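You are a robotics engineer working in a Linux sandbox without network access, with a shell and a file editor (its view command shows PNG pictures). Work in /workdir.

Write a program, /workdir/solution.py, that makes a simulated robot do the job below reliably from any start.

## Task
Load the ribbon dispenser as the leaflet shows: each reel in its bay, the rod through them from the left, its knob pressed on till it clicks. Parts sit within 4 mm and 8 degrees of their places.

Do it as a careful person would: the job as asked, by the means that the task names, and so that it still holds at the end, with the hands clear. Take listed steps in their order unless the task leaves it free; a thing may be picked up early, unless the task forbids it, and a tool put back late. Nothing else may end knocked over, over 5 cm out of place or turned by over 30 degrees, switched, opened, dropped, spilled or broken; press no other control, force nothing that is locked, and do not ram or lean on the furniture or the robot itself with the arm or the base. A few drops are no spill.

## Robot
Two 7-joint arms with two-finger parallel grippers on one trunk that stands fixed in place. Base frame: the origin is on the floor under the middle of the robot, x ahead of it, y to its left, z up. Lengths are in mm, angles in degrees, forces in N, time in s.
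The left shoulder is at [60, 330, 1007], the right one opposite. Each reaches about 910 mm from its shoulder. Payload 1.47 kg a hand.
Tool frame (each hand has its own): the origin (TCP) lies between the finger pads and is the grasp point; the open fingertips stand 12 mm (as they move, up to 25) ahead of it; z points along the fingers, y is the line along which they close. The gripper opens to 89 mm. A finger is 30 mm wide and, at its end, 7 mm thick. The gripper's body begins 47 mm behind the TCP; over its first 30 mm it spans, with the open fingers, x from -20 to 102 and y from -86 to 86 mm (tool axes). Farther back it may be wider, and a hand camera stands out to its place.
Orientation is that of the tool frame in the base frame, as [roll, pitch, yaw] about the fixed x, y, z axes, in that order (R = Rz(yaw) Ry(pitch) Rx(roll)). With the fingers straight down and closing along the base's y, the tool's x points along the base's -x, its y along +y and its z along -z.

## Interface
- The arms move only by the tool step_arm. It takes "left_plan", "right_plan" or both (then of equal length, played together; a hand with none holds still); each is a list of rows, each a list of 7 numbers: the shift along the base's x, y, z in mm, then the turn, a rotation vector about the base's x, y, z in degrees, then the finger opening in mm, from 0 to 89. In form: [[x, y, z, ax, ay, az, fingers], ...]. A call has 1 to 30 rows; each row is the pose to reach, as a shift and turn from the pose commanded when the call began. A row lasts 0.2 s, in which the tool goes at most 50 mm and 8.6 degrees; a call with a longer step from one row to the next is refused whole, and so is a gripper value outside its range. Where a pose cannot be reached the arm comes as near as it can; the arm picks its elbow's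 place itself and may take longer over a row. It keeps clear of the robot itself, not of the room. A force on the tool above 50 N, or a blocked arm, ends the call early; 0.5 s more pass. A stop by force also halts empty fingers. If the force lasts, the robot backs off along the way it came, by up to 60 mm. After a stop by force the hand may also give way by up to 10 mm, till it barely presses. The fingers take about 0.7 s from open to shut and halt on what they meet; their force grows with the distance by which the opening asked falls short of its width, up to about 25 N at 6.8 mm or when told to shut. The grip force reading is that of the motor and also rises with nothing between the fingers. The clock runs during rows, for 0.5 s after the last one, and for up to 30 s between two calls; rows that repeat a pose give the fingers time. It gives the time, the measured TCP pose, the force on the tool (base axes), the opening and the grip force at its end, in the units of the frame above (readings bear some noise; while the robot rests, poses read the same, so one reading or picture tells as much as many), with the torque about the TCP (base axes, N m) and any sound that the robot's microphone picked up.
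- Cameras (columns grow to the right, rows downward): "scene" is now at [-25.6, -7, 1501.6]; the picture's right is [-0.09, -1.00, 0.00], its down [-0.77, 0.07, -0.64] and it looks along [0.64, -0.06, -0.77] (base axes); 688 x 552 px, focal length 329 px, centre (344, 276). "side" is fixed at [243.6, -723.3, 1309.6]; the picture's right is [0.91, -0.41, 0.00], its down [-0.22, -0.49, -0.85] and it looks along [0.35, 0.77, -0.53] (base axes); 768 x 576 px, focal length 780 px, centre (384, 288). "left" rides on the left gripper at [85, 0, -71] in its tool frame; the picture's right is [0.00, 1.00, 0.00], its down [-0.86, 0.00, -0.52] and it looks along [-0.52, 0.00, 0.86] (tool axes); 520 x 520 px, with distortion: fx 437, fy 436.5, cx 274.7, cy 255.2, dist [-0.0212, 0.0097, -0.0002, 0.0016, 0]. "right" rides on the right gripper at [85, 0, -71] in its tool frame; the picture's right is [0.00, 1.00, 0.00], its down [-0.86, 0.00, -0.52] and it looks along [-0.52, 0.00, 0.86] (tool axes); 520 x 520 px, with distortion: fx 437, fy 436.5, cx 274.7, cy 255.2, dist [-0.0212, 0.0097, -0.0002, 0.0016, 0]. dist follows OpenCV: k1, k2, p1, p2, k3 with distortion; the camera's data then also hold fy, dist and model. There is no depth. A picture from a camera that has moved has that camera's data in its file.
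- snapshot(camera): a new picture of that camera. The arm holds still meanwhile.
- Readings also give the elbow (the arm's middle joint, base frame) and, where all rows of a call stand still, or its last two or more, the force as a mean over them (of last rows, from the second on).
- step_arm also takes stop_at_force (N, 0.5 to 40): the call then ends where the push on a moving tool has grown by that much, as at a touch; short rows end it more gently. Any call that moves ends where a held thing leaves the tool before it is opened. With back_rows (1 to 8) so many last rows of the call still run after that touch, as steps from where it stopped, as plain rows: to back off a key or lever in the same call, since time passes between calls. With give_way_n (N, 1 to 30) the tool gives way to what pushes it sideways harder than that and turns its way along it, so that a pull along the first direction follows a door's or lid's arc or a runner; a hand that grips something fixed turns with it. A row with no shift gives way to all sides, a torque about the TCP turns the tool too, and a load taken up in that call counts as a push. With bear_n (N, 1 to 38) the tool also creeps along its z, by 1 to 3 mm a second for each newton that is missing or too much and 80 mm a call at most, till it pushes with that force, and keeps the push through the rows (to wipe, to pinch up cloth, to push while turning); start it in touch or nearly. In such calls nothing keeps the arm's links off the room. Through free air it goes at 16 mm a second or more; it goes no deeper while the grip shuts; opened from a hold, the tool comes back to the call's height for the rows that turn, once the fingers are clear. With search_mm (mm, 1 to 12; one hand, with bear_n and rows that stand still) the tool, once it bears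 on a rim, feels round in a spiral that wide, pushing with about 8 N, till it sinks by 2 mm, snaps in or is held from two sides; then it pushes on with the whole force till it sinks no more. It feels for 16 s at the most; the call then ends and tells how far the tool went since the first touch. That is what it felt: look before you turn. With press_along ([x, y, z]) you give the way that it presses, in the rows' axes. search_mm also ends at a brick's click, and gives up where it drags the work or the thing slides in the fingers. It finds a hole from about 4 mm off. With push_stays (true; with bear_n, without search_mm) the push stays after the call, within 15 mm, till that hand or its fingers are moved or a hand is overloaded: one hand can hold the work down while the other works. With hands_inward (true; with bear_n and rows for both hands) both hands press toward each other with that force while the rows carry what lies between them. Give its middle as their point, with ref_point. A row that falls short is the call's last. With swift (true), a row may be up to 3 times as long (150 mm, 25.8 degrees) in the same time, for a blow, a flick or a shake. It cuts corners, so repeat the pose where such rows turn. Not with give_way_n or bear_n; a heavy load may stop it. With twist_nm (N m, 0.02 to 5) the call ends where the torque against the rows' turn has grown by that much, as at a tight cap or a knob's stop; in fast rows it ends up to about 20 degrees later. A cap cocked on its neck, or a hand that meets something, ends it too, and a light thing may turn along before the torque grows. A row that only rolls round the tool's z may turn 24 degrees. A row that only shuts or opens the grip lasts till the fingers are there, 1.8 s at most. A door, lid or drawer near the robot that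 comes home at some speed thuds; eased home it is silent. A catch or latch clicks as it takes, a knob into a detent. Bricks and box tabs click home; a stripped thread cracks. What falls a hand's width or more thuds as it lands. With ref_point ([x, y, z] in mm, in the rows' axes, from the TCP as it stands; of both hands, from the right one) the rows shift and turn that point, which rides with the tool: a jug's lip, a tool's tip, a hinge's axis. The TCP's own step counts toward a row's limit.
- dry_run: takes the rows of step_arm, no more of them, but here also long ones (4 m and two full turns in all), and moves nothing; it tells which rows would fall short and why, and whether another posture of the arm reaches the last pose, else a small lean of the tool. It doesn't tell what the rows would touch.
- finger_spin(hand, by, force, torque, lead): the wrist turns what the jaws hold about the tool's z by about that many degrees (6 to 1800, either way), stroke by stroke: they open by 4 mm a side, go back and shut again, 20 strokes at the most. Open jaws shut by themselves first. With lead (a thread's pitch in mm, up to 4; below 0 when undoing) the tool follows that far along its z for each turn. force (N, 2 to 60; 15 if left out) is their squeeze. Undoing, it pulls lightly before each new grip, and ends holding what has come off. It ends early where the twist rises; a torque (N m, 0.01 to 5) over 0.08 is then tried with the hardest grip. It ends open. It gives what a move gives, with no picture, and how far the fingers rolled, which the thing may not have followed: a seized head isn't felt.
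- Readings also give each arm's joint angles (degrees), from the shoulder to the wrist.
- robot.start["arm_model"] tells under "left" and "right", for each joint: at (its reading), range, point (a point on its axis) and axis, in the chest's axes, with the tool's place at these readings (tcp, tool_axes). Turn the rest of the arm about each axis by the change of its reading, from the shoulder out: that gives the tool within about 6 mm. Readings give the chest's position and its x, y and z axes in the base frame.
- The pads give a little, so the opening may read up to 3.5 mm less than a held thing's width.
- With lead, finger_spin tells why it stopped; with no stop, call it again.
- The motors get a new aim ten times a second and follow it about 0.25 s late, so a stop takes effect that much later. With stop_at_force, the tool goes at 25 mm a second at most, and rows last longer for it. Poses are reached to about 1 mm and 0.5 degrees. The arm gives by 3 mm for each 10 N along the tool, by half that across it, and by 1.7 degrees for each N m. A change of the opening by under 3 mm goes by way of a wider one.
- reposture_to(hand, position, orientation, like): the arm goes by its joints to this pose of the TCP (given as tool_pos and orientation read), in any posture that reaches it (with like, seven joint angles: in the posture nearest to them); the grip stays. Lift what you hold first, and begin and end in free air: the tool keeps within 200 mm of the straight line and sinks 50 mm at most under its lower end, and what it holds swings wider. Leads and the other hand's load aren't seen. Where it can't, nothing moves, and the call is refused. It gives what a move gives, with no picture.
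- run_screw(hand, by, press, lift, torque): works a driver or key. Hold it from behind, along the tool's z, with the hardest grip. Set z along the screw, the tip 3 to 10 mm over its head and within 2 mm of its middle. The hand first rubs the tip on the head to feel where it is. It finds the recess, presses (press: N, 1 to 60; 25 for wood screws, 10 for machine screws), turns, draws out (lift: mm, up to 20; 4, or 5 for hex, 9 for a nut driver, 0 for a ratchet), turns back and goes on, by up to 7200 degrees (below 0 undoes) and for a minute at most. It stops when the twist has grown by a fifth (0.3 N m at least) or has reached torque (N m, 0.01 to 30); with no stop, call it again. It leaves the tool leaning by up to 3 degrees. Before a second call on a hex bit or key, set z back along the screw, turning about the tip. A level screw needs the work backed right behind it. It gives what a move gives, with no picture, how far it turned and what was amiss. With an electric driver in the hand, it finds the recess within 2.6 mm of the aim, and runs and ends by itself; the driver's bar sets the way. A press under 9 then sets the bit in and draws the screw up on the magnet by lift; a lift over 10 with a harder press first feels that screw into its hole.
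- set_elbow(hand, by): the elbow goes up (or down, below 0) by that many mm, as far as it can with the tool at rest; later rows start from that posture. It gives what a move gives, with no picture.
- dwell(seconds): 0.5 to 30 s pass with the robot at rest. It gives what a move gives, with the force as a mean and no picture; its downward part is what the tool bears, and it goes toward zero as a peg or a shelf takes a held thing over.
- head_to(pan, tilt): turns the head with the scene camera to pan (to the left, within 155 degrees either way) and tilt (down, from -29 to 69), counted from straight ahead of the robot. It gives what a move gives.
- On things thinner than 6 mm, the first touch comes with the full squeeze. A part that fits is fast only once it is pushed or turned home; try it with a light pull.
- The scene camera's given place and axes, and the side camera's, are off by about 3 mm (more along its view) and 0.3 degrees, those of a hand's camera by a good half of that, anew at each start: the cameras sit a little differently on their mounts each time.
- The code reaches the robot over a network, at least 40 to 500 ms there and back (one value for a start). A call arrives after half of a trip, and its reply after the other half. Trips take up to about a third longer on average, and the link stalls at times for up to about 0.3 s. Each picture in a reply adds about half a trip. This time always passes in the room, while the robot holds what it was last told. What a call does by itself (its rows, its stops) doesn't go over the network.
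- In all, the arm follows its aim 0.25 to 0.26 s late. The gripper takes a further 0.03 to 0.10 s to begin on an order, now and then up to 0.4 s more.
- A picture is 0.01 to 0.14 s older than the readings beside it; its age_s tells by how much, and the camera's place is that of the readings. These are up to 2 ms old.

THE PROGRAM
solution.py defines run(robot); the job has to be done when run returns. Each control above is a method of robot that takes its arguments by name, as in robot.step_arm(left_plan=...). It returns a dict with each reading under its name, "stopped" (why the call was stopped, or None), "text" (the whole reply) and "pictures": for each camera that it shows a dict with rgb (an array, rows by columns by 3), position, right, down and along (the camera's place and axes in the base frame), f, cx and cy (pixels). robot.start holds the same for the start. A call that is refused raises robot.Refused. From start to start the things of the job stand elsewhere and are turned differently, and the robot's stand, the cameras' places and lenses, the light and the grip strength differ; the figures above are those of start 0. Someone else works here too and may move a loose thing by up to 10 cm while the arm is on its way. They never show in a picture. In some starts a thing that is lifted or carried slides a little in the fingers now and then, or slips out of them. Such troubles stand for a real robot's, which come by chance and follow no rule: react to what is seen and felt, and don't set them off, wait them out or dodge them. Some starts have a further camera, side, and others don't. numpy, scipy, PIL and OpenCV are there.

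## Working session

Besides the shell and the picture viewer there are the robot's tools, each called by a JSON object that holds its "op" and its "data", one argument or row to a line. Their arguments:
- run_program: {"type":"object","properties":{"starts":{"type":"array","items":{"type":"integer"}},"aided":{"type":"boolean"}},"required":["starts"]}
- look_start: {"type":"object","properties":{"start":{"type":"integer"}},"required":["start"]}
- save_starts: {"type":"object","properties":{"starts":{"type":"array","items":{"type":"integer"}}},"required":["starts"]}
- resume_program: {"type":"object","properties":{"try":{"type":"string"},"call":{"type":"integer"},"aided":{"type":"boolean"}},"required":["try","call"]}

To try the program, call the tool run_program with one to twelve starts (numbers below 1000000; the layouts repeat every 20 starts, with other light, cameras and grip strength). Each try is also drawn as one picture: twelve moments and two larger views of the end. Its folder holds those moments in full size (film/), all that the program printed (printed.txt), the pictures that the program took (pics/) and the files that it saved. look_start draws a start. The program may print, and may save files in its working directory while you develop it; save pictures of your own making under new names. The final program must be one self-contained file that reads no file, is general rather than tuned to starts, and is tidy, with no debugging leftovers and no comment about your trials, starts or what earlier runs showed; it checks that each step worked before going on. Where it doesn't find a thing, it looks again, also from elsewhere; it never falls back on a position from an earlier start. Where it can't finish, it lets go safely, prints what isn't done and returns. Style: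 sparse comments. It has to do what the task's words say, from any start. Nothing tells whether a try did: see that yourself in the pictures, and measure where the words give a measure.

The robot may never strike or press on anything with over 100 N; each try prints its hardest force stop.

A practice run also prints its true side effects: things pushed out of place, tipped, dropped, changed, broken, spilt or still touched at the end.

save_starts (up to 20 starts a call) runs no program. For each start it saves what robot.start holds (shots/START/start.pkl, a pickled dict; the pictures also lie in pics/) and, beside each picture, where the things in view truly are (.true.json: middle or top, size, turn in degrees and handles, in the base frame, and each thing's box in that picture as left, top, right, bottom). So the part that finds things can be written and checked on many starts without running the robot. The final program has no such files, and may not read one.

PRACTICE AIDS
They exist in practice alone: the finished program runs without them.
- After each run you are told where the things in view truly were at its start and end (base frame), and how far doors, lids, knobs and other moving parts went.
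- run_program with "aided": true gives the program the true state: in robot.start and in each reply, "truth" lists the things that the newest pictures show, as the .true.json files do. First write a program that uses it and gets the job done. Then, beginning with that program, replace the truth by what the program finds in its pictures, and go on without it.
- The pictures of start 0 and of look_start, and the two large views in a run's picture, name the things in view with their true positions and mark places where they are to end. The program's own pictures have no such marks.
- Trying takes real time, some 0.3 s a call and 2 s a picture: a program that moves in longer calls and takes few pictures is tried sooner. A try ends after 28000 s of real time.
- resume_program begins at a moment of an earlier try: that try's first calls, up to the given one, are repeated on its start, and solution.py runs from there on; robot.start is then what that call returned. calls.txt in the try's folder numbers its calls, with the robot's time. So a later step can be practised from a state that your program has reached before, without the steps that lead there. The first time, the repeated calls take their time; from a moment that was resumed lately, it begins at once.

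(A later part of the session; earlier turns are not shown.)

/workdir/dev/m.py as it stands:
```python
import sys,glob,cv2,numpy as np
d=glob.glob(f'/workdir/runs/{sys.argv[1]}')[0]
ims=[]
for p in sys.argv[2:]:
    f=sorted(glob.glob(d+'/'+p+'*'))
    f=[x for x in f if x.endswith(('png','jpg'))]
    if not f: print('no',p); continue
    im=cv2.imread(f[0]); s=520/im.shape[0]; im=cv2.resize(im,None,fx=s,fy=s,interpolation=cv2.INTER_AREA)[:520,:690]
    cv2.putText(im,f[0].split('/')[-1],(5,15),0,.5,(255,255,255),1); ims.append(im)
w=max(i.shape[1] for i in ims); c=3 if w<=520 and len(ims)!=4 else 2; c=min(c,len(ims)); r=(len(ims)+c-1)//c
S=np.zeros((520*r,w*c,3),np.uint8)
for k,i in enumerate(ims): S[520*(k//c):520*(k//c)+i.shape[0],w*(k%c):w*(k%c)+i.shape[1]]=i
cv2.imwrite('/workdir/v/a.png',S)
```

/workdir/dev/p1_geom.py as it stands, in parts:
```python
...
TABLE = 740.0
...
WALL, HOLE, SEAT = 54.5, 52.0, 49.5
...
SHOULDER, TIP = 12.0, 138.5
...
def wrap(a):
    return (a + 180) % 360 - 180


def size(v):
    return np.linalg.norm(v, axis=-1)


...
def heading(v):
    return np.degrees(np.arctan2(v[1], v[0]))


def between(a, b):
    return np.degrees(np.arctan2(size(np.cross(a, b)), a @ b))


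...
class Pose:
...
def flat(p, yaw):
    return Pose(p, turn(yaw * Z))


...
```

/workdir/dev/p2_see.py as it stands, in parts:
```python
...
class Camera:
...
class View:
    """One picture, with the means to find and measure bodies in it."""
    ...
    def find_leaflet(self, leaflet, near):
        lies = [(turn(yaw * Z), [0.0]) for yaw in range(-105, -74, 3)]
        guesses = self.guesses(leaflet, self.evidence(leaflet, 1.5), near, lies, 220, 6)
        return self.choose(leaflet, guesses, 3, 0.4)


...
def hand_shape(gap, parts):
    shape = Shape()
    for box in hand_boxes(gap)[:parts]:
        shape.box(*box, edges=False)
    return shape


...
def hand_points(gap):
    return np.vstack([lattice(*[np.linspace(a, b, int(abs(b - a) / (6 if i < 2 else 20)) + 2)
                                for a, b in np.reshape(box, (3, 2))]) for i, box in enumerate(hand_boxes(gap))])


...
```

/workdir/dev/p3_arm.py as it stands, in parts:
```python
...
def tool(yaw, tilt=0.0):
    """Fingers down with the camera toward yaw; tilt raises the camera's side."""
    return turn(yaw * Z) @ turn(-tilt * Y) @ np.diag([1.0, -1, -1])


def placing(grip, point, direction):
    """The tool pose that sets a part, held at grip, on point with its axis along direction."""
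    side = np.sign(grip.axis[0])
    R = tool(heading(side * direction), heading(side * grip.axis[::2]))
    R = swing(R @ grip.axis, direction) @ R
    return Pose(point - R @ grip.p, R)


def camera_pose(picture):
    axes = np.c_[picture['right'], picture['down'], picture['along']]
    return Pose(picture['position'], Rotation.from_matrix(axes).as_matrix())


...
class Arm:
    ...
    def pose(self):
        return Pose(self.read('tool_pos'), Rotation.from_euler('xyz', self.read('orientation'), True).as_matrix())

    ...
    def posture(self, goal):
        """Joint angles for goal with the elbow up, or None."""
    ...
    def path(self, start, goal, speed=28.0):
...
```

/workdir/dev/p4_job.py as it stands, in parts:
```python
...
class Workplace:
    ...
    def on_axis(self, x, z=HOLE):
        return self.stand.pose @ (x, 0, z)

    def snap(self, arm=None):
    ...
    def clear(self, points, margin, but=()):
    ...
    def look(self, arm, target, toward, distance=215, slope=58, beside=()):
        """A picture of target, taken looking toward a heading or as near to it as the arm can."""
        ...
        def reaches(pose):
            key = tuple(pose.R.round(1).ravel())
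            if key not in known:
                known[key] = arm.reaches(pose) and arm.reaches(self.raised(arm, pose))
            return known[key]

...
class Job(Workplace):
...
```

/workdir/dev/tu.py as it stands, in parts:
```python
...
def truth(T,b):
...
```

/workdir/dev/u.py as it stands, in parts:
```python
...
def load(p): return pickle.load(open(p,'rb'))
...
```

View /workdir/v/a.png

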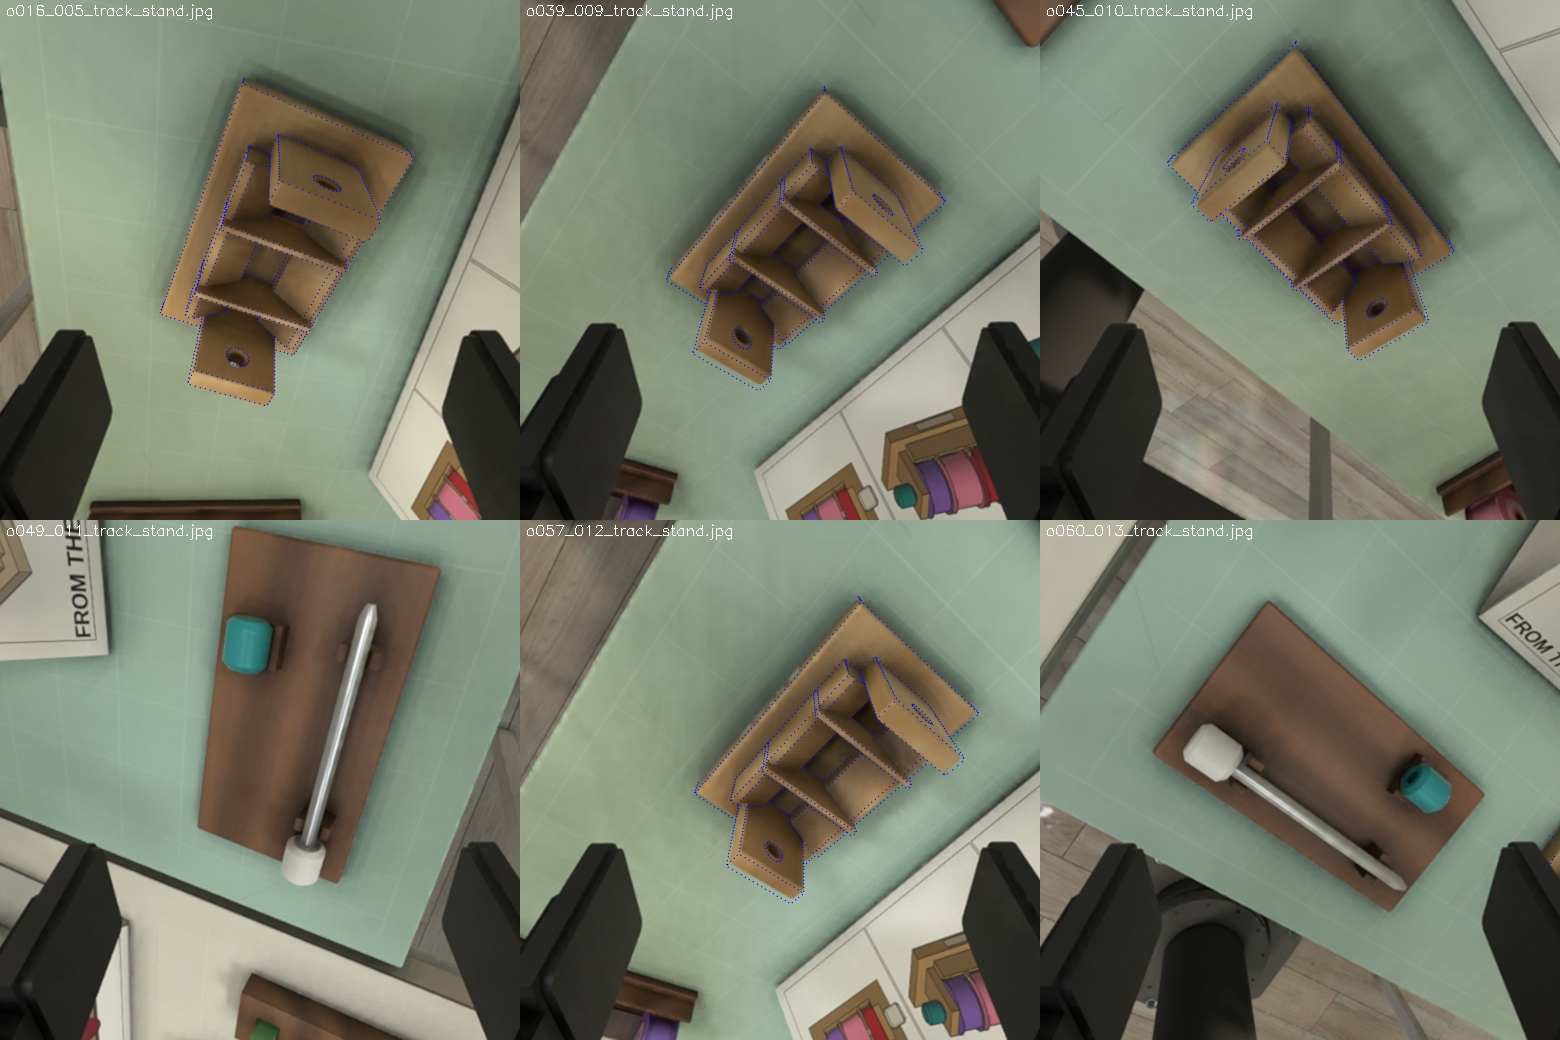

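```bash
cd /workdir; sed -n '8,200p' runs/010_start4/log.txt | grep -v snapshot | head -95 | cut -c1-215; python dev/m.py 010_start4 o013 o016 o078 o091 o094 o097 o105; ls runs/010_start4 | grep ^o | head -40 | tr '\n' ' '
```

```text
  8 15.9 right n19 [ 235.8  388.5 -138.9   -0.9    0.1   59.9   89. ]  -> [585.6, -41.3, 890.5] F [0.52, 0.1, -0.01] gap 88.5 J [ 24  90 -92]  
track stand [611.31 -68.39 740.  ] yaw -86.74 pitch -0.00 match [0.14]  ([637.0, -80.0, 774.0], -31.0, 0)
likeliest [0.47 0.41]
search stand [635.86 -79.45 740.  ] yaw -31.22 pitch 0.00 match [0.47]  ([637.0, -80.0, 774.0], -31.0, 0)
  11 23.6 right n21 [ 73.6 -23.9 -12.4  -0.1  -0.3 -99.9  89. ]  -> [658.8, -65.4, 879.2] F [0.22, -0.28, -0.38] gap 88.5 J [ 5 70 -4]  
track stand [638.57 -77.9  740.  ] yaw -31.18 pitch 0.00 match [0.36]  ([637.0, -80.0, 774.0], -31.0, 0)
  14 31.2 right n27 [ -25.   -39.9   -0.4    0.     0.1 -130.1   89. ]  -> [634.6, -105.7, 878.7] F [-0.02, -0.4, 0.2] gap 88.5 J [-18  87 114]  
track stand [640.63 -80.47 740.  ] yaw -31.23 pitch 0.00 match [0.35]  ([637.0, -80.0, 774.0], -31.0, 0)
TROUBLE the stand is not where it was
  17 33.8 left n3 [ 0.2  0.   0.3 -0.   0.  -0.2 89. ]  -> [350.2, 429.6, 1030.0] F [-0.09, 0.41, -0.19] gap 88.6 J [  1 137 -90]  
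  18 35.0 right n3 [ 0.2 -0.2  0.   0.1 -0.1  0.  89. ]  -> [635.5, -105.6, 878.4] F [0.12, -0.25, 0.03] gap 88.5 J [-18  86 114]  
  19 41.7 right n30 [-14.7  41.8   9.6  -0.2  -0.2 175.6  89. ]  -> [620.2, -63.2, 887.6] F [-0.7, 0.1, 0.1] gap 88.5 J [ 13  83 -45]  
  20 45.5 right n16 [-4.6 12.9  3.   0.1 -0.  54.3 89. ]  -> [615.1, -50.6, 891.4] F [-0.28, -0.23, -0.01] gap 88.5 J [ 23  83 -94]  
track stand [635.23 -79.36 740.  ] yaw -31.03 pitch 0.00 match [0.42]  ([637.0, -80.0, 774.0], -31.0, 0)
  23 49.5 right n3 [-3.2 -1.6 -0.1 -0.1 -0.1  0.  89. ]  -> [612.2, -52.7, 891.1] F [0.1, -0.15, 0.09] gap 88.5 J [ 23  84 -94]  
track stand [635.13 -79.31 740.  ] yaw -31.06 pitch 0.00 match [0.43]  ([637.0, -80.0, 774.0], -31.0, 0)
  26 57.0 right n21 [  46.7  -12.5  -12.7   -0.2    0.1 -100.    89. ]  -> [659.5, -64.1, 877.3] F [0.07, -0.19, 0.18] gap 88.5 J [ 5 69 -4]  
track stand [638.5  -77.84 740.  ] yaw -31.15 pitch 0.00 match [0.37]  ([637.0, -80.0, 774.0], -31.0, 0)
  29 64.5 right n27 [ -25.   -40.6    0.6   -0.2   -0.1 -130.    89. ]  -> [634.1, -105.8, 879.5] F [-0.06, 0.42, -0.2] gap 88.5 J [-18  86 114]  
track stand [640.39 -80.28 740.  ] yaw -31.26 pitch 0.00 match [0.35]  ([637.0, -80.0, 774.0], -31.0, 0)
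likeliest [1.7  1.47]
calibrate [ 0.34  1.25  4.87  0.17  0.38 -0.1 ] stand [637.26 -79.22 740.  ] yaw -30.92 pitch 0.00 match [0.58 0.55 0.58]  ([637.0, -80.0, 774.0], -31.0, 0)
  32 73.7 right n30 [-272.1 -310.8  144.6   -0.4   -1.1  162.8   89. ]  -> [360.7, -417.6, 1022.9] F [0.2, 0.0, -0.3] gap 88.5 J [-32 137 -59]  
  33 75.3 right n5 [-12.  -13.7   6.4   0.   -0.    7.2  89. ]  -> [350.8, -429.6, 1028.2] F [0.07, -0.23, -0.07] gap 88.5 J [-34 136 -66]  
  34 77.0 reposture_to   cpu 8
  37 83.0 right n20 [ 286.9  350.5 -171.6    0.3    0.    79.    89. ]  -> [635.7, -78.7, 858.9] F [0.36, 0.11, -0.11] gap 88.5 J [  20   83 -117]  
track stand [637.29 -79.45 740.  ] yaw -30.96 pitch 0.00 match [0.56]  ([637.0, -80.0, 774.0], -31.0, 0)
  40 85.8 right n4 [  0.8  -0.5 -40.5  -0.   -0.   -0.   89. ]  -> [637.1, -80.5, 817.5] F [0.28, 0.02, -0.59] gap 88.5 J [  19   85 -117]  
  41 88.2 right n9 [  0.   0. -35.   0.   0.   0.  89.] 5 -> [637.3, -80.0, 782.5] F [-0.3, -0.3, 0.1] gap 88.5 J [  18   86 -116]  
  42 89.8 right n3 [0. 0. 0. 0. 0. 0. 0.]  -> [637.3, -79.9, 782.9] F [-0.07, -0.08, 0.48] gap 60.1 J [  18   86 -116]  
  43 93.9 right n15 [-19.2  76.    8.2  -0.   -0.  -59.    0. ]  -> [619.2, -3.0, 794.1] F [-0.75, -0.68, 3.01] gap 0.0 J [  8  80 -56] stopped in row 15 (right hand): the held thing left the tool; the commanded pos
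  45 96.8 right n3 [ 0.  0.  0.  0.  0.  0. 80.]  -> [619.0, -3.2, 793.8] F [0.1, 0.05, 0.35] gap 79.9 J [  8  80 -56]  
TROUBLE the stand slipped out of the fingers
  46 98.0 left n3 [-0.2 -0.1  0.2  0.   0.   0.  89. ]  -> [350.0, 429.5, 1030.2] F [-0.05, 0.01, 0.03] gap 88.6 J [  1 137 -90]  
  47 99.1 right n3 [-0.1 -0.2 -0.3  0.1 -0.3  0.1 80. ]  -> [619.1, -3.1, 793.8] F [0.11, -0.3, -0.08] gap 79.9 J [  8  80 -56]  
  48 100.7 right n5 [ 0.   0.  57.3  0.   0.   0.  80. ]  -> [617.9, -3.8, 852.2] F [-0.05, -0.39, 0.22] gap 79.9 J [  9  78 -56]  
  49 103.4 right n10 [-22.1  27.8  39.5  -1.5   0.2  39.6  89. ]  -> [596.4, 25.6, 889.9] F [-0.19, 0.25, -0.29] gap 88.4 J [ 17  75 -89]  
track stand [617.76  -6.33 740.  ] yaw -87.71 pitch -0.00 match [0.55]  ([618.0, -7.0, 774.0], -88.0, 0)
  52 111.0 right n22 [-246.4 -454.9  139.5    0.9    0.1  -59.8   89. ]  -> [350.9, -430.4, 1030.5] F [0.09, -0.34, -0.21] gap 88.4 J [ -7 137 -85]  
  55 117.5 left n22 [ 244.7 -462.5 -140.     1.    -0.6  -60.    89. ]  -> [594.1, -32.4, 890.5] F [0.02, -0.4, 0.47] gap 88.6 J [ 26  75 -86]  
track stand [619.65  -4.85 740.  ] yaw -87.72 pitch -0.00 match [0.57]  ([618.0, -7.0, 774.0], -88.0, 0)
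  58 125.0 left n21 [ 48.6  13.7 -12.9   0.2   0.   99.9  89. ]  -> [642.9, -19.3, 877.4] F [0.4, 0.26, 0.14] gap 88.6 J [ 7 58  3]  
track stand [615.48  -4.96 740.  ] yaw -87.75 pitch -0.00 match [0.55]  ([618.0, -7.0, 774.0], -88.0, 0)
  61 132.6 left n27 [-31.7  41.2   0.1   0.1  -0.  130.   89. ]  -> [612.1, 22.7, 877.8] F [0.03, 0.14, 0.27] gap 88.6 J [-16  82 122]  
track stand [617.77  -8.66 740.  ] yaw -87.76 pitch -0.00 match [0.58]  ([618.0, -7.0, 774.0], -88.0, 0)
likeliest [1.67 1.43]
calibrate [-0.83 -1.23 -1.18  0.24  0.3  -0.18] stand [617.62  -6.46 740.  ] yaw -87.48 pitch -0.00 match [0.57 0.55 0.55]  ([618.0, -7.0, 774.0], -88.0, 0)
  64 141.8 left n30 [-250.6  390.4  145.9    0.2   -1.3 -162.7   89. ]  -> [360.3, 411.6, 1023.2] F [0.0, -0.8, 0.5] gap 88.6 J [-31 137 -58]  
  65 143.4 left n5 [-11.1  17.2   6.4  -0.   -0.   -7.2  89. ]  -> [349.7, 429.6, 1030.0] F [-0.14, -0.2, 0.03] gap 88.6 J [-33 136 -66]  
  66 145.1 reposture_to   cpu 14
  69 150.1 right n15 [ 278.5  195.4 -129.1   -1.     0.    59.9   89. ]  -> [629.8, -234.3, 900.7] F [0.06, -0.01, 0.03] gap 88.4 J [   3   97 -119]  
search red reel [ 631.74 -265.16  777.02] yaw 176.38 pitch -0.13 match [0.66]  ([632.0, -266.0, 777.0], 176.0, 90)
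  72 158.9 right n30 [  -8.6  -29.9  -61.7   12.3   -6.3 -133.1   76. ]  -> [621.1, -264.6, 839.1] F [-0.3, -0.3, 0.3] gap 75.8 J [-17 115   6]  
  73 159.7 right n1 [ 0.  0.  0.  0.  0.  0. 76.]  -> [621.0, -264.6, 839.2] F [-0.18, -0.08, -0.05] gap 75.8 J [-17 115   6]  
track red reel [ 632.16 -265.26  778.09] yaw 176.46 pitch 0.19 match [0.63]  ([632.0, -266.0, 777.0], 176.0, 90)
pick red reel [ 631.77 -265.21  777.12] yaw 176.36 pitch -0.31 match [0.6  0.65]  ([632.0, -266.0, 777.0], 176.0, 90)
  76 162.4 right n3 [  3.4  -0.2 -19.6  -0.    0.   -0.   76. ]  -> [625.2, -266.0, 819.8] F [-0.13, 0.06, -0.32] gap 75.8 J [-16 114   5]  
  77 164.6 right n8 [  3.9   1.  -27.7   0.    0.    0.   76. ] 5 -> [627.6, -262.8, 792.8] F [-0.3, 0.1, 0.4] gap 75.8 J [-15 114   4]  
  78 165.6 right n2 [ 1.1 -1.6 -0.5 -0.1  0.  -0.1 76. ]  -> [628.3, -264.6, 792.7] F [-0.1, 0.3, 0.7] gap 75.8 J [-15 114   4]  
  79 166.6 right n2 [ 0.6 -0.3 -0.4  0.3 -0.  -0.1 76. ]  -> [628.3, -266.0, 791.3] F [0.3, 0.2, -0.6] gap 75.8 J [-15 114   4]  
  80 167.6 right n2 [ 0.6  0.7  0.6 -0.1  0.  -0.  76. ]  -> [630.2, -264.6, 791.8] F [-0.7, 0.2, -1.4] gap 75.8 J [-15 114   4]  
  81 168.6 right n2 [-0.7 -0.3  0.2 -0.1  0.  -0.  76. ]  -> [630.0, -265.6, 791.6] F [-0.5, -0.1, 1.1] gap 75.8 J [-15 114   4]  
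  82 169.6 right n2 [-0.6  0.4  0.3 -0.1  0.  -0.  76. ]  -> [629.1, -265.7, 792.0] F [-0.2, 0.2, -0.3] gap 75.8 J [-15 114   4]  
  83 171.0 right n3 [0. 0. 0. 0. 0. 0. 0.]  -> [629.1, -265.7, 792.0] F [-0.04, -0.07, -0.14] gap 54.1 J [-15 114   4]  
  84 173.0 right n7 [ 0.   0.  84.7  0.   0.  -0.   0. ]  -> [628.6, -266.2, 876.4] F [-0.19, -0.08, -0.14] gap 54.1 J [-17 112   7]  
  85 176.2 right n22 [-12.9 291.4  -9.3  -0.1   0.3  96.1   0. ]  -> [620.2, -65.7, 875.5] F [-0.7, 2.0, -0.9] gap 0.1 J [  0  96 -44] stopped in row 14 (right hand): the held thing left the tool; the commanded pose
  87 179.1 right n3 [ 0.  0.  0.  0.  0.  0. 74.]  -> [620.8, -67.8, 876.1] F [-0.11, 0.04, -0.01] gap 73.5 J [  0  96 -43]  
TROUBLE the red reel slipped out of the fingers
  88 180.3 left n3 [ 0.   0.2  0.3  0.   0.   0.  89. ]  -> [349.8, 430.4, 1030.8] F [-0.43, 0.12, 0.13] gap 88.6 J [  1 137 -90]  
  89 181.5 right n3 [ 0.6 -2.1  0.6 -0.  -0.1 -0.3 74. ]  -> [621.8, -69.6, 877.2] F [-0.01, -0.12, -0.05] gap 73.5 J [  0  96 -43]  
  90 185.5 right n17 [-26.4  88.3  15.1 -11.2  -0.8  67.8  89. ]  -> [595.1, 18.2, 891.9] F [-0.2, 0.22, -0.11] gap 88.5 J [ 11  78 -92]  
track stand [617.44  -6.51 740.  ] yaw -87.74 pitch -0.00 match [0.55]  ([618.0, -7.0, 774.0], -88.0, 0)
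  93 189.9 right n5 [  4.1 -58.    9.6  -0.2   0.    0.3  89. ]  -> [598.6, -40.0, 901.1] F [0.09, -0.43, -0.11] gap 88.5 J [ 11  86 -96]  
track red reel [619.31 -61.41 794.99] yaw -120.36 pitch -1.06 match [0.05]  ([562.0, -183.0, 749.0], 56.0, 0)
search red reel [ 562.49 -181.67  749.51] yaw 86.01 pitch -89.26 match [0.7]  ([562.0, -183.0, 749.0], 56.0, 0)
  96 194.2 right n7 [ -59.5 -115.4    0.     0.     0.     0.3   89. ]  -> [539.7, -154.9, 901.1] F [-0.24, -0.4, -0.07] gap 88.5 J [  10  114 -107]  
track red reel [ 561.76 -181.93  750.  ] yaw 122.94 pitch -89.28 match [0.72]  ([562.0, -183.0, 749.0], 56.0, 0)
  99 210.2 right n16 [ 50.8 -76.5 -46.1  50.1  35.   -9.   76. ]  -> [591.1, -231.8, 854.6] F [0.08, 0.05, -0.1] gap 75.3 J [  12   74 -135]  
  100 212.7 right n13 [ -0.4   0.2 -63.2   0.    0.    0.   76. ] 6 -> [589.9, -230.0, 820.8] F [-0.7, 0.8, 1.0] gap 75.3 J [  12   75 -137] stopped in row 9 (right hand): the force on the tool changed by as much as
TROUBLE the right hand met something on its way down
  101 213.8 left n3 [-0.1  0.   0.9  0.   0.   0.  89. ]  -> [349.6, 431.1, 1031.2] F [-0.23, 0.07, -0.11] gap 88.6 J [  1 137 -90]  
  102 215.0 right n3 [ 0.1 -0.7  0.3  0.   0.   0.  76. ]  -> [590.0, -230.7, 821.0] F [0.3, 1.81, 2.85] gap 75.3 J [  12   75 -137]  
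  103 216.4 right n4 [ 0.   0.  35.8 -0.  -0.   0.  76. ]  -> [590.5, -230.8, 856.5] F [-0.45, 0.24, 0.22] gap 75.3 J [  13   75 -135]  
  104 220.3 right n16 [  3.9 251.2  34.5 -49.9 -34.9   9.1  89. ]  -> [595.0, 19.5, 890.1] F [0.11, 0.43, 0.04] gap 88.6 J [  6  77 -94]  
track stand [617.75  -6.55 740.  ] yaw -87.74 pitch -0.00 match [0.55]  ([618.0, -7.0, 774.0], -88.0, 0)
  107 225.6 right n9 [ -56.1 -174.9   10.5   -0.1   -0.1   -0.1   89. ]  -> [537.7, -156.1, 900.0] F [-0.11, -0.01, -0.05] gap 88.6 J [   1  115 -108]  
track red reel [ 561.8  -181.78  750.05] yaw 119.34 pitch -89.24 match [0.73]  ([562.0, -183.0, 749.0], 56.0, 0)
  110 241.7 right n16 [ 52.2 -75.7 -45.5  50.   34.9  -8.9  76. ]  -> [590.3, -231.2, 854.3] F [0.13, -0.11, -0.09] gap 75.5 J [   6   75 -137]  
  111 244.1 right n13 [  0.   0. -63.   0.   0.   0.  76.] 6 -> [590.9, -232.3, 822.3] F [-0.2, 0.8, 1.4] gap 75.5 J [   6   74 -139] stopped in row 9 (right hand): the force on the tool changed by as much as was as
TROUBLE the right hand met something on its way down
  112 245.2 left n3 [-0.2  0.7  0.5  0.   0.   0.  89. ]  -> [348.8, 431.0, 1032.6] F [-0.06, 0.34, 0.21] gap 88.6 J [  1 137 -90]  
  113 246.4 right n3 [-0.1 -0.3  0.  -0.   0.1 -0.1 76. ]  -> [590.8, -232.6, 822.3] F [0.42, 1.56, 1.97] gap 75.5 J [   6   74 -139]  
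  114 247.8 right n4 [ 0.   0.  34.4  0.   0.   0.  76. ]  -> [590.7, -231.6, 855.9] F [0.07, 0.14, 0.26] gap 75.5 J [   7   74 -137]  
  115 251.7 right n16 [  3.7 252.5  34.9 -49.8 -34.7   9.3  89. ]  -> [593.9, 22.5, 891.3] F [-0.03, 0.29, 0.27] gap 88.8 J [ -2  77 -96]  
track stand [617.56  -6.3  740.  ] yaw -87.70 pitch -0.00 match [0.57]  ([618.0, -7.0, 774.0], -88.0, 0)
no o078
no o091
no o094
no o097
no o105
o007_001_leaflet_leaflet.jpg o010_002_track_stand.jpg o010_003_search_stand.jpg o013_004_track_stand.jpg o016_005_track_stand.jpg o022_006_track_stand.jpg o025_007_track_stand.jpg o028_008_track_stand.jpg o031_009_track_stand.jpg o031_010_calibrate_stand.jpg o031_011_calibrate_stand.jpg o036_room.png o039_012_track_stand.jpg o051_013_track_stand.jpg o054_room.png o057_014_track_stand.jpg o060_015_track_stand.jpg o063_016_track_stand.jpg o063_017_calibrate_stand.jpg o063_018_calibrate_stand.jpg o071_019_search_red.jpg o075_020_track_red.jpg o075_021_pick_red.jpg o075_022_pick_red.jpg o092_023_track_stand.jpg o095_024_track_red.jpg o095_025_search_red.jpg o098_026_track_red.jpg o106_027_track_stand.jpg o109_028_track_red.jpg o117_029_track_stand.jpg o120_030_track_red.jpg o128_031_track_stand.jpg o131_032_track_red.jpg o139_033_track_stand.jpg o142_034_track_red.jpg o150_035_track_stand.jpg o153_036_track_red.jpg o161_037_track_stand.jpg o164_038_track_red.jpg 
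```

```bash
cd /workdir; python dev/m.py 010_start4 o071 o075 o095_025 o098; ls runs/010_start4/film
```

```text
00_0s.png
01_16s.png
02_49s.png
03_74s.png
04_90s.png
05_112s.png
06_133s.png
07_168s.png
08_210s.png
09_257s.png
10_323s.png
11_395s.png
```

View /workdir/v/a.png

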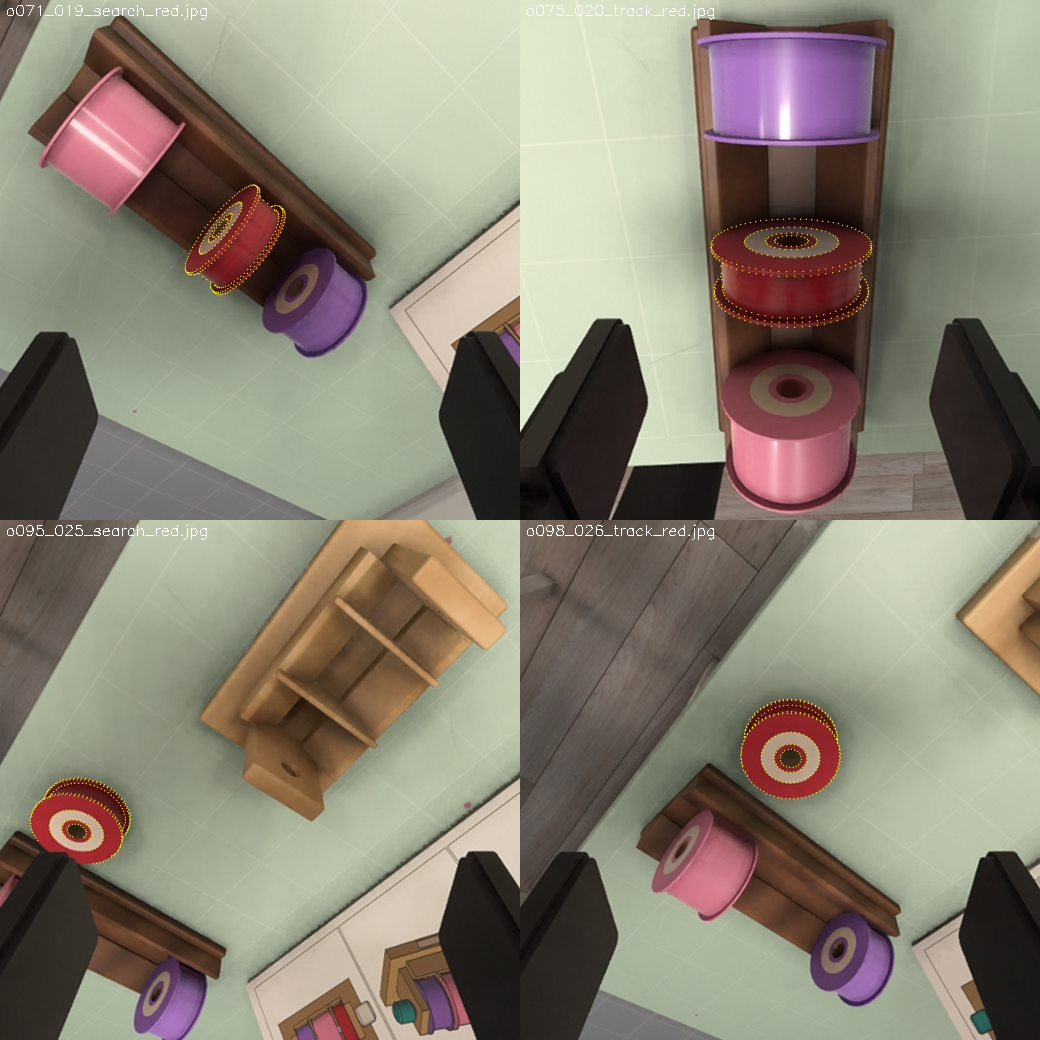

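```bash
cd /workdir; cat > dev/h.py <<'EOF'
import sys; sys.path.insert(0,'/workdir/dev')
import os; os.chdir('/workdir/v')
import builtins, pickle, json, time
import numpy as np
for n in ('dev_call','dev_note','dev_print','dev_image','dev_trouble'): setattr(builtins,n,lambda *a,**k:None)
from p4_job import *
np.set_printoptions(suppress=True,linewidth=200,precision=1)
class Fake:
    class Refused(Exception): pass
    def __init__(s,n): s.start=pickle.load(open(f'/workdir/shots/{n}/start.pkl','rb'))
    def snapshot(s,camera): return s.start
def things(n):
    T={}
    for cam in('scene','left','right','side'):
        try:
            for t in json.load(open(f'/workdir/shots/{n}/pics/000_{cam}.true.json'))['things']: T[t['name']+(str(t['size'][2]) if 'reel' in t['name'] else '')]=t
        except FileNotFoundError: pass
    return list(T.values())
def world(n):
    from tu import truth
    j=Job(Fake(n)); T=things(n)
    for b in j.bodies: b.local=truth(T,b)
    v=j.snap.__func__
    hands=[(hand_shape(a.gap,10),a.pose) for a in j.arms]
    p=j.link.readings['pictures']['scene']; j.overview=View(p,Camera('scene'),camera_pose(p),j.bodies,hands)
    if not j.leaflet.local: j.overview.find_leaflet(j.leaflet,j.stand.pose.p+150*X)
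    return j
EOF
cat > dev/t6.py <<'EOF'
from h import *
for n in (3,10,16,18,19):
    j=world(n); s=j.stand; print(n,s.pose.p,s.pose.yaw,'leaflet',j.leaflet.pose.p if j.leaflet.local else None)
    for arm in j.arms:
        print('  ',arm.name,round(size((arm.shoulder-s.pose.p)[:2])),[(t,e,[int(arm.reaches(s.pose@Pose(43*Z,tool(e,t))+u*Z)) for u in(0,80)],int(j.clear(s.pose@Pose(43*Z,tool(e,t))@hand_points(89),5,[s]))) for t in(0,15) for e in(180,0)])
a=j.left
print(a.model['range'])
for r in(680,700,720,740,760,780):
    print(r,[a.posture(Pose(a.shoulder*(1,1,0)+(r,0,z),tool(0))) for z in(783,863)])
EOF
python dev/t6.py; grep -E "leaflet|calibrate" runs/010_start3/log.txt | head -3
```

```text
3 [702.  37. 740.] 73.0 leaflet [818.62   7.79 740.  ]
   left 706 [(0, 180, [1, 0], 1), (0, 0, [1, 0], 1), (15, 180, [1, 1], 1), (15, 0, [0, 0], 1)]
   right 740 [(0, 180, [0, 0], 1), (0, 0, [0, 0], 1), (15, 180, [0, 0], 1), (15, 0, [1, 1], 1)]
10 [695. -80. 740.] 13.0 leaflet [797.14 -46.65 740.  ]
   left 756 [(0, 180, [0, 0], 1), (0, 0, [0, 0], 1), (15, 180, [0, 0], 1), (15, 0, [0, 0], 1)]
   right 683 [(0, 180, [0, 0], 1), (0, 0, [1, 1], 1), (15, 180, [0, 0], 1), (15, 0, [1, 1], 1)]
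16 [677. -28. 740.] -52.99999999999999 leaflet [788.04  41.67 740.  ]
   left 713 [(0, 180, [0, 0], 1), (0, 0, [0, 0], 1), (15, 180, [0, 0], 1), (15, 0, [1, 1], 1)]
   right 687 [(0, 180, [1, 1], 1), (0, 0, [1, 1], 1), (15, 180, [1, 1], 1), (15, 0, [1, 1], 1)]
18 [671.   1. 740.] -18.0 leaflet [797.75 -35.02 740.  ]
   left 694 [(0, 180, [0, 0], 1), (0, 0, [1, 1], 1), (15, 180, [0, 0], 1), (15, 0, [1, 1], 1)]
   right 695 [(0, 180, [1, 1], 1), (0, 0, [1, 1], 1), (15, 180, [0, 0], 1), (15, 0, [1, 1], 1)]
19 [699. -42. 740.] -136.0 leaflet [854.25   3.89 740.  ]
   left 739 [(0, 180, [0, 0], 1), (0, 0, [0, 0], 1), (15, 180, [0, 0], 1), (15, 0, [0, 0], 1)]
   right 701 [(0, 180, [1, 1], 1), (0, 0, [0, 0], 1), (15, 180, [1, 1], 1), (15, 0, [0, 0], 1)]
[[-175.  175.]
 [-116.  118.]
 [-175.  175.]
 [  -3.  181.]
 [-175.  175.]
 [ -95.  178.]
 [-175.  175.]]
680 [array([ 0.01, 54.4 ,  0.  , 65.77, -0.  , 59.81,  0.01]), array([ 0.01, 49.16,  0.  , 61.64, -0.  , 69.17,  0.01])]
700 [array([ 0.01, 60.27,  0.  , 55.14, -0.  , 64.53,  0.01]), array([ 0.01, 56.37,  0.  , 48.97, -0.  , 74.64,  0.01])]
720 [array([ 0.01, 70.35,  0.  , 36.7 , -0.  , 72.91,  0.01]), None]
740 [None, None]
760 [None, None]
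780 [None, None]
leaflet leaflet [803.22   4.46 740.  ] yaw -90.18 pitch -0.00 match [0.69]  
calibrate [-0.37 -1.37  0.4   0.22  0.06  0.07] stand [701.75  37.12 740.  ] yaw 72.83 pitch -0.00 match [0.53 0.52 0.53]  ([702.0, 37.0, 774.0], 73.0, 0)
```

```bash
cd /workdir; cat > dev/t7.py <<'EOF'
from h import *
j=world(2); s=j.stand
for b in j.bodies[1:6]: b.local=None
j.travel=lambda arm,pose,alone=True: setattr(j,'got',pose); j.snap=lambda arm:None
grip=Pose((7.4,0,17.2))
j.link.readings['left_finger_gap']=22
for x,y in((540,10),(555,-90),(617,5),(640,0),(600,-90),(680,0),(580,-130),(580,100)):
  out=[]
  for yaw in(-108,-90,-72):
    s.local=flat((x,y,TABLE),yaw); j.leaflet.local=flat((x+100,y,TABLE),-90)
    ent=lambda d: placing(grip,j.on_axis(d-WALL-TIP),s.pose.axis)
    sweep=[ent(d)+u*Z for d in(-18,60,126) for u in(0,50)]
    for dist,slope in((255,44),(300,44)):
        try:
            j.look(j.right,j.on_axis(-60,45),yaw+140,dist,slope,sweep); c=j.got@j.right.mount; a=c.R[:,2]
            out.append(f'{wrap(heading(a)-yaw-140):.0f}/{np.degrees(-np.arcsin(a[2])):.0f}/t{between(j.got.R[:,2],-Z):.0f}/J7 {j.right.posture(j.got)[6]:.0f}')
        except Trouble: out.append('--')
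  print(x,y,' | '.join(out))
EOF
python dev/t7.py
```

```text
540 10 -- | 0/34/t35/J7 -149 | -- | 0/34/t25/J7 154 | -- | 0/34/t25/J7 118
555 -90 -- | -0/34/t35/J7 153 | -- | 0/34/t25/J7 133 | -- | 0/34/t25/J7 103
617 5 -- | 15/34/t25/J7 149 | -- | 0/34/t25/J7 145 | -- | 0/34/t25/J7 114
640 0 -- | 15/34/t25/J7 147 | -- | 0/34/t25/J7 142 | -- | 0/34/t25/J7 113
600 -90 -- | -0/34/t35/J7 152 | -- | 0/34/t25/J7 129 | -- | 0/34/t25/J7 102
680 0 -- | 15/34/t25/J7 145 | -- | 0/34/t25/J7 141 | -- | 0/34/t25/J7 113
580 -130 -- | -0/34/t35/J7 148 | -- | 0/34/t25/J7 124 | -- | 0/34/t25/J7 97
580 100 -- | 0/34/t25/J7 -156 | -- | -0/34/t35/J7 154 | -- | 0/34/t25/J7 128
```

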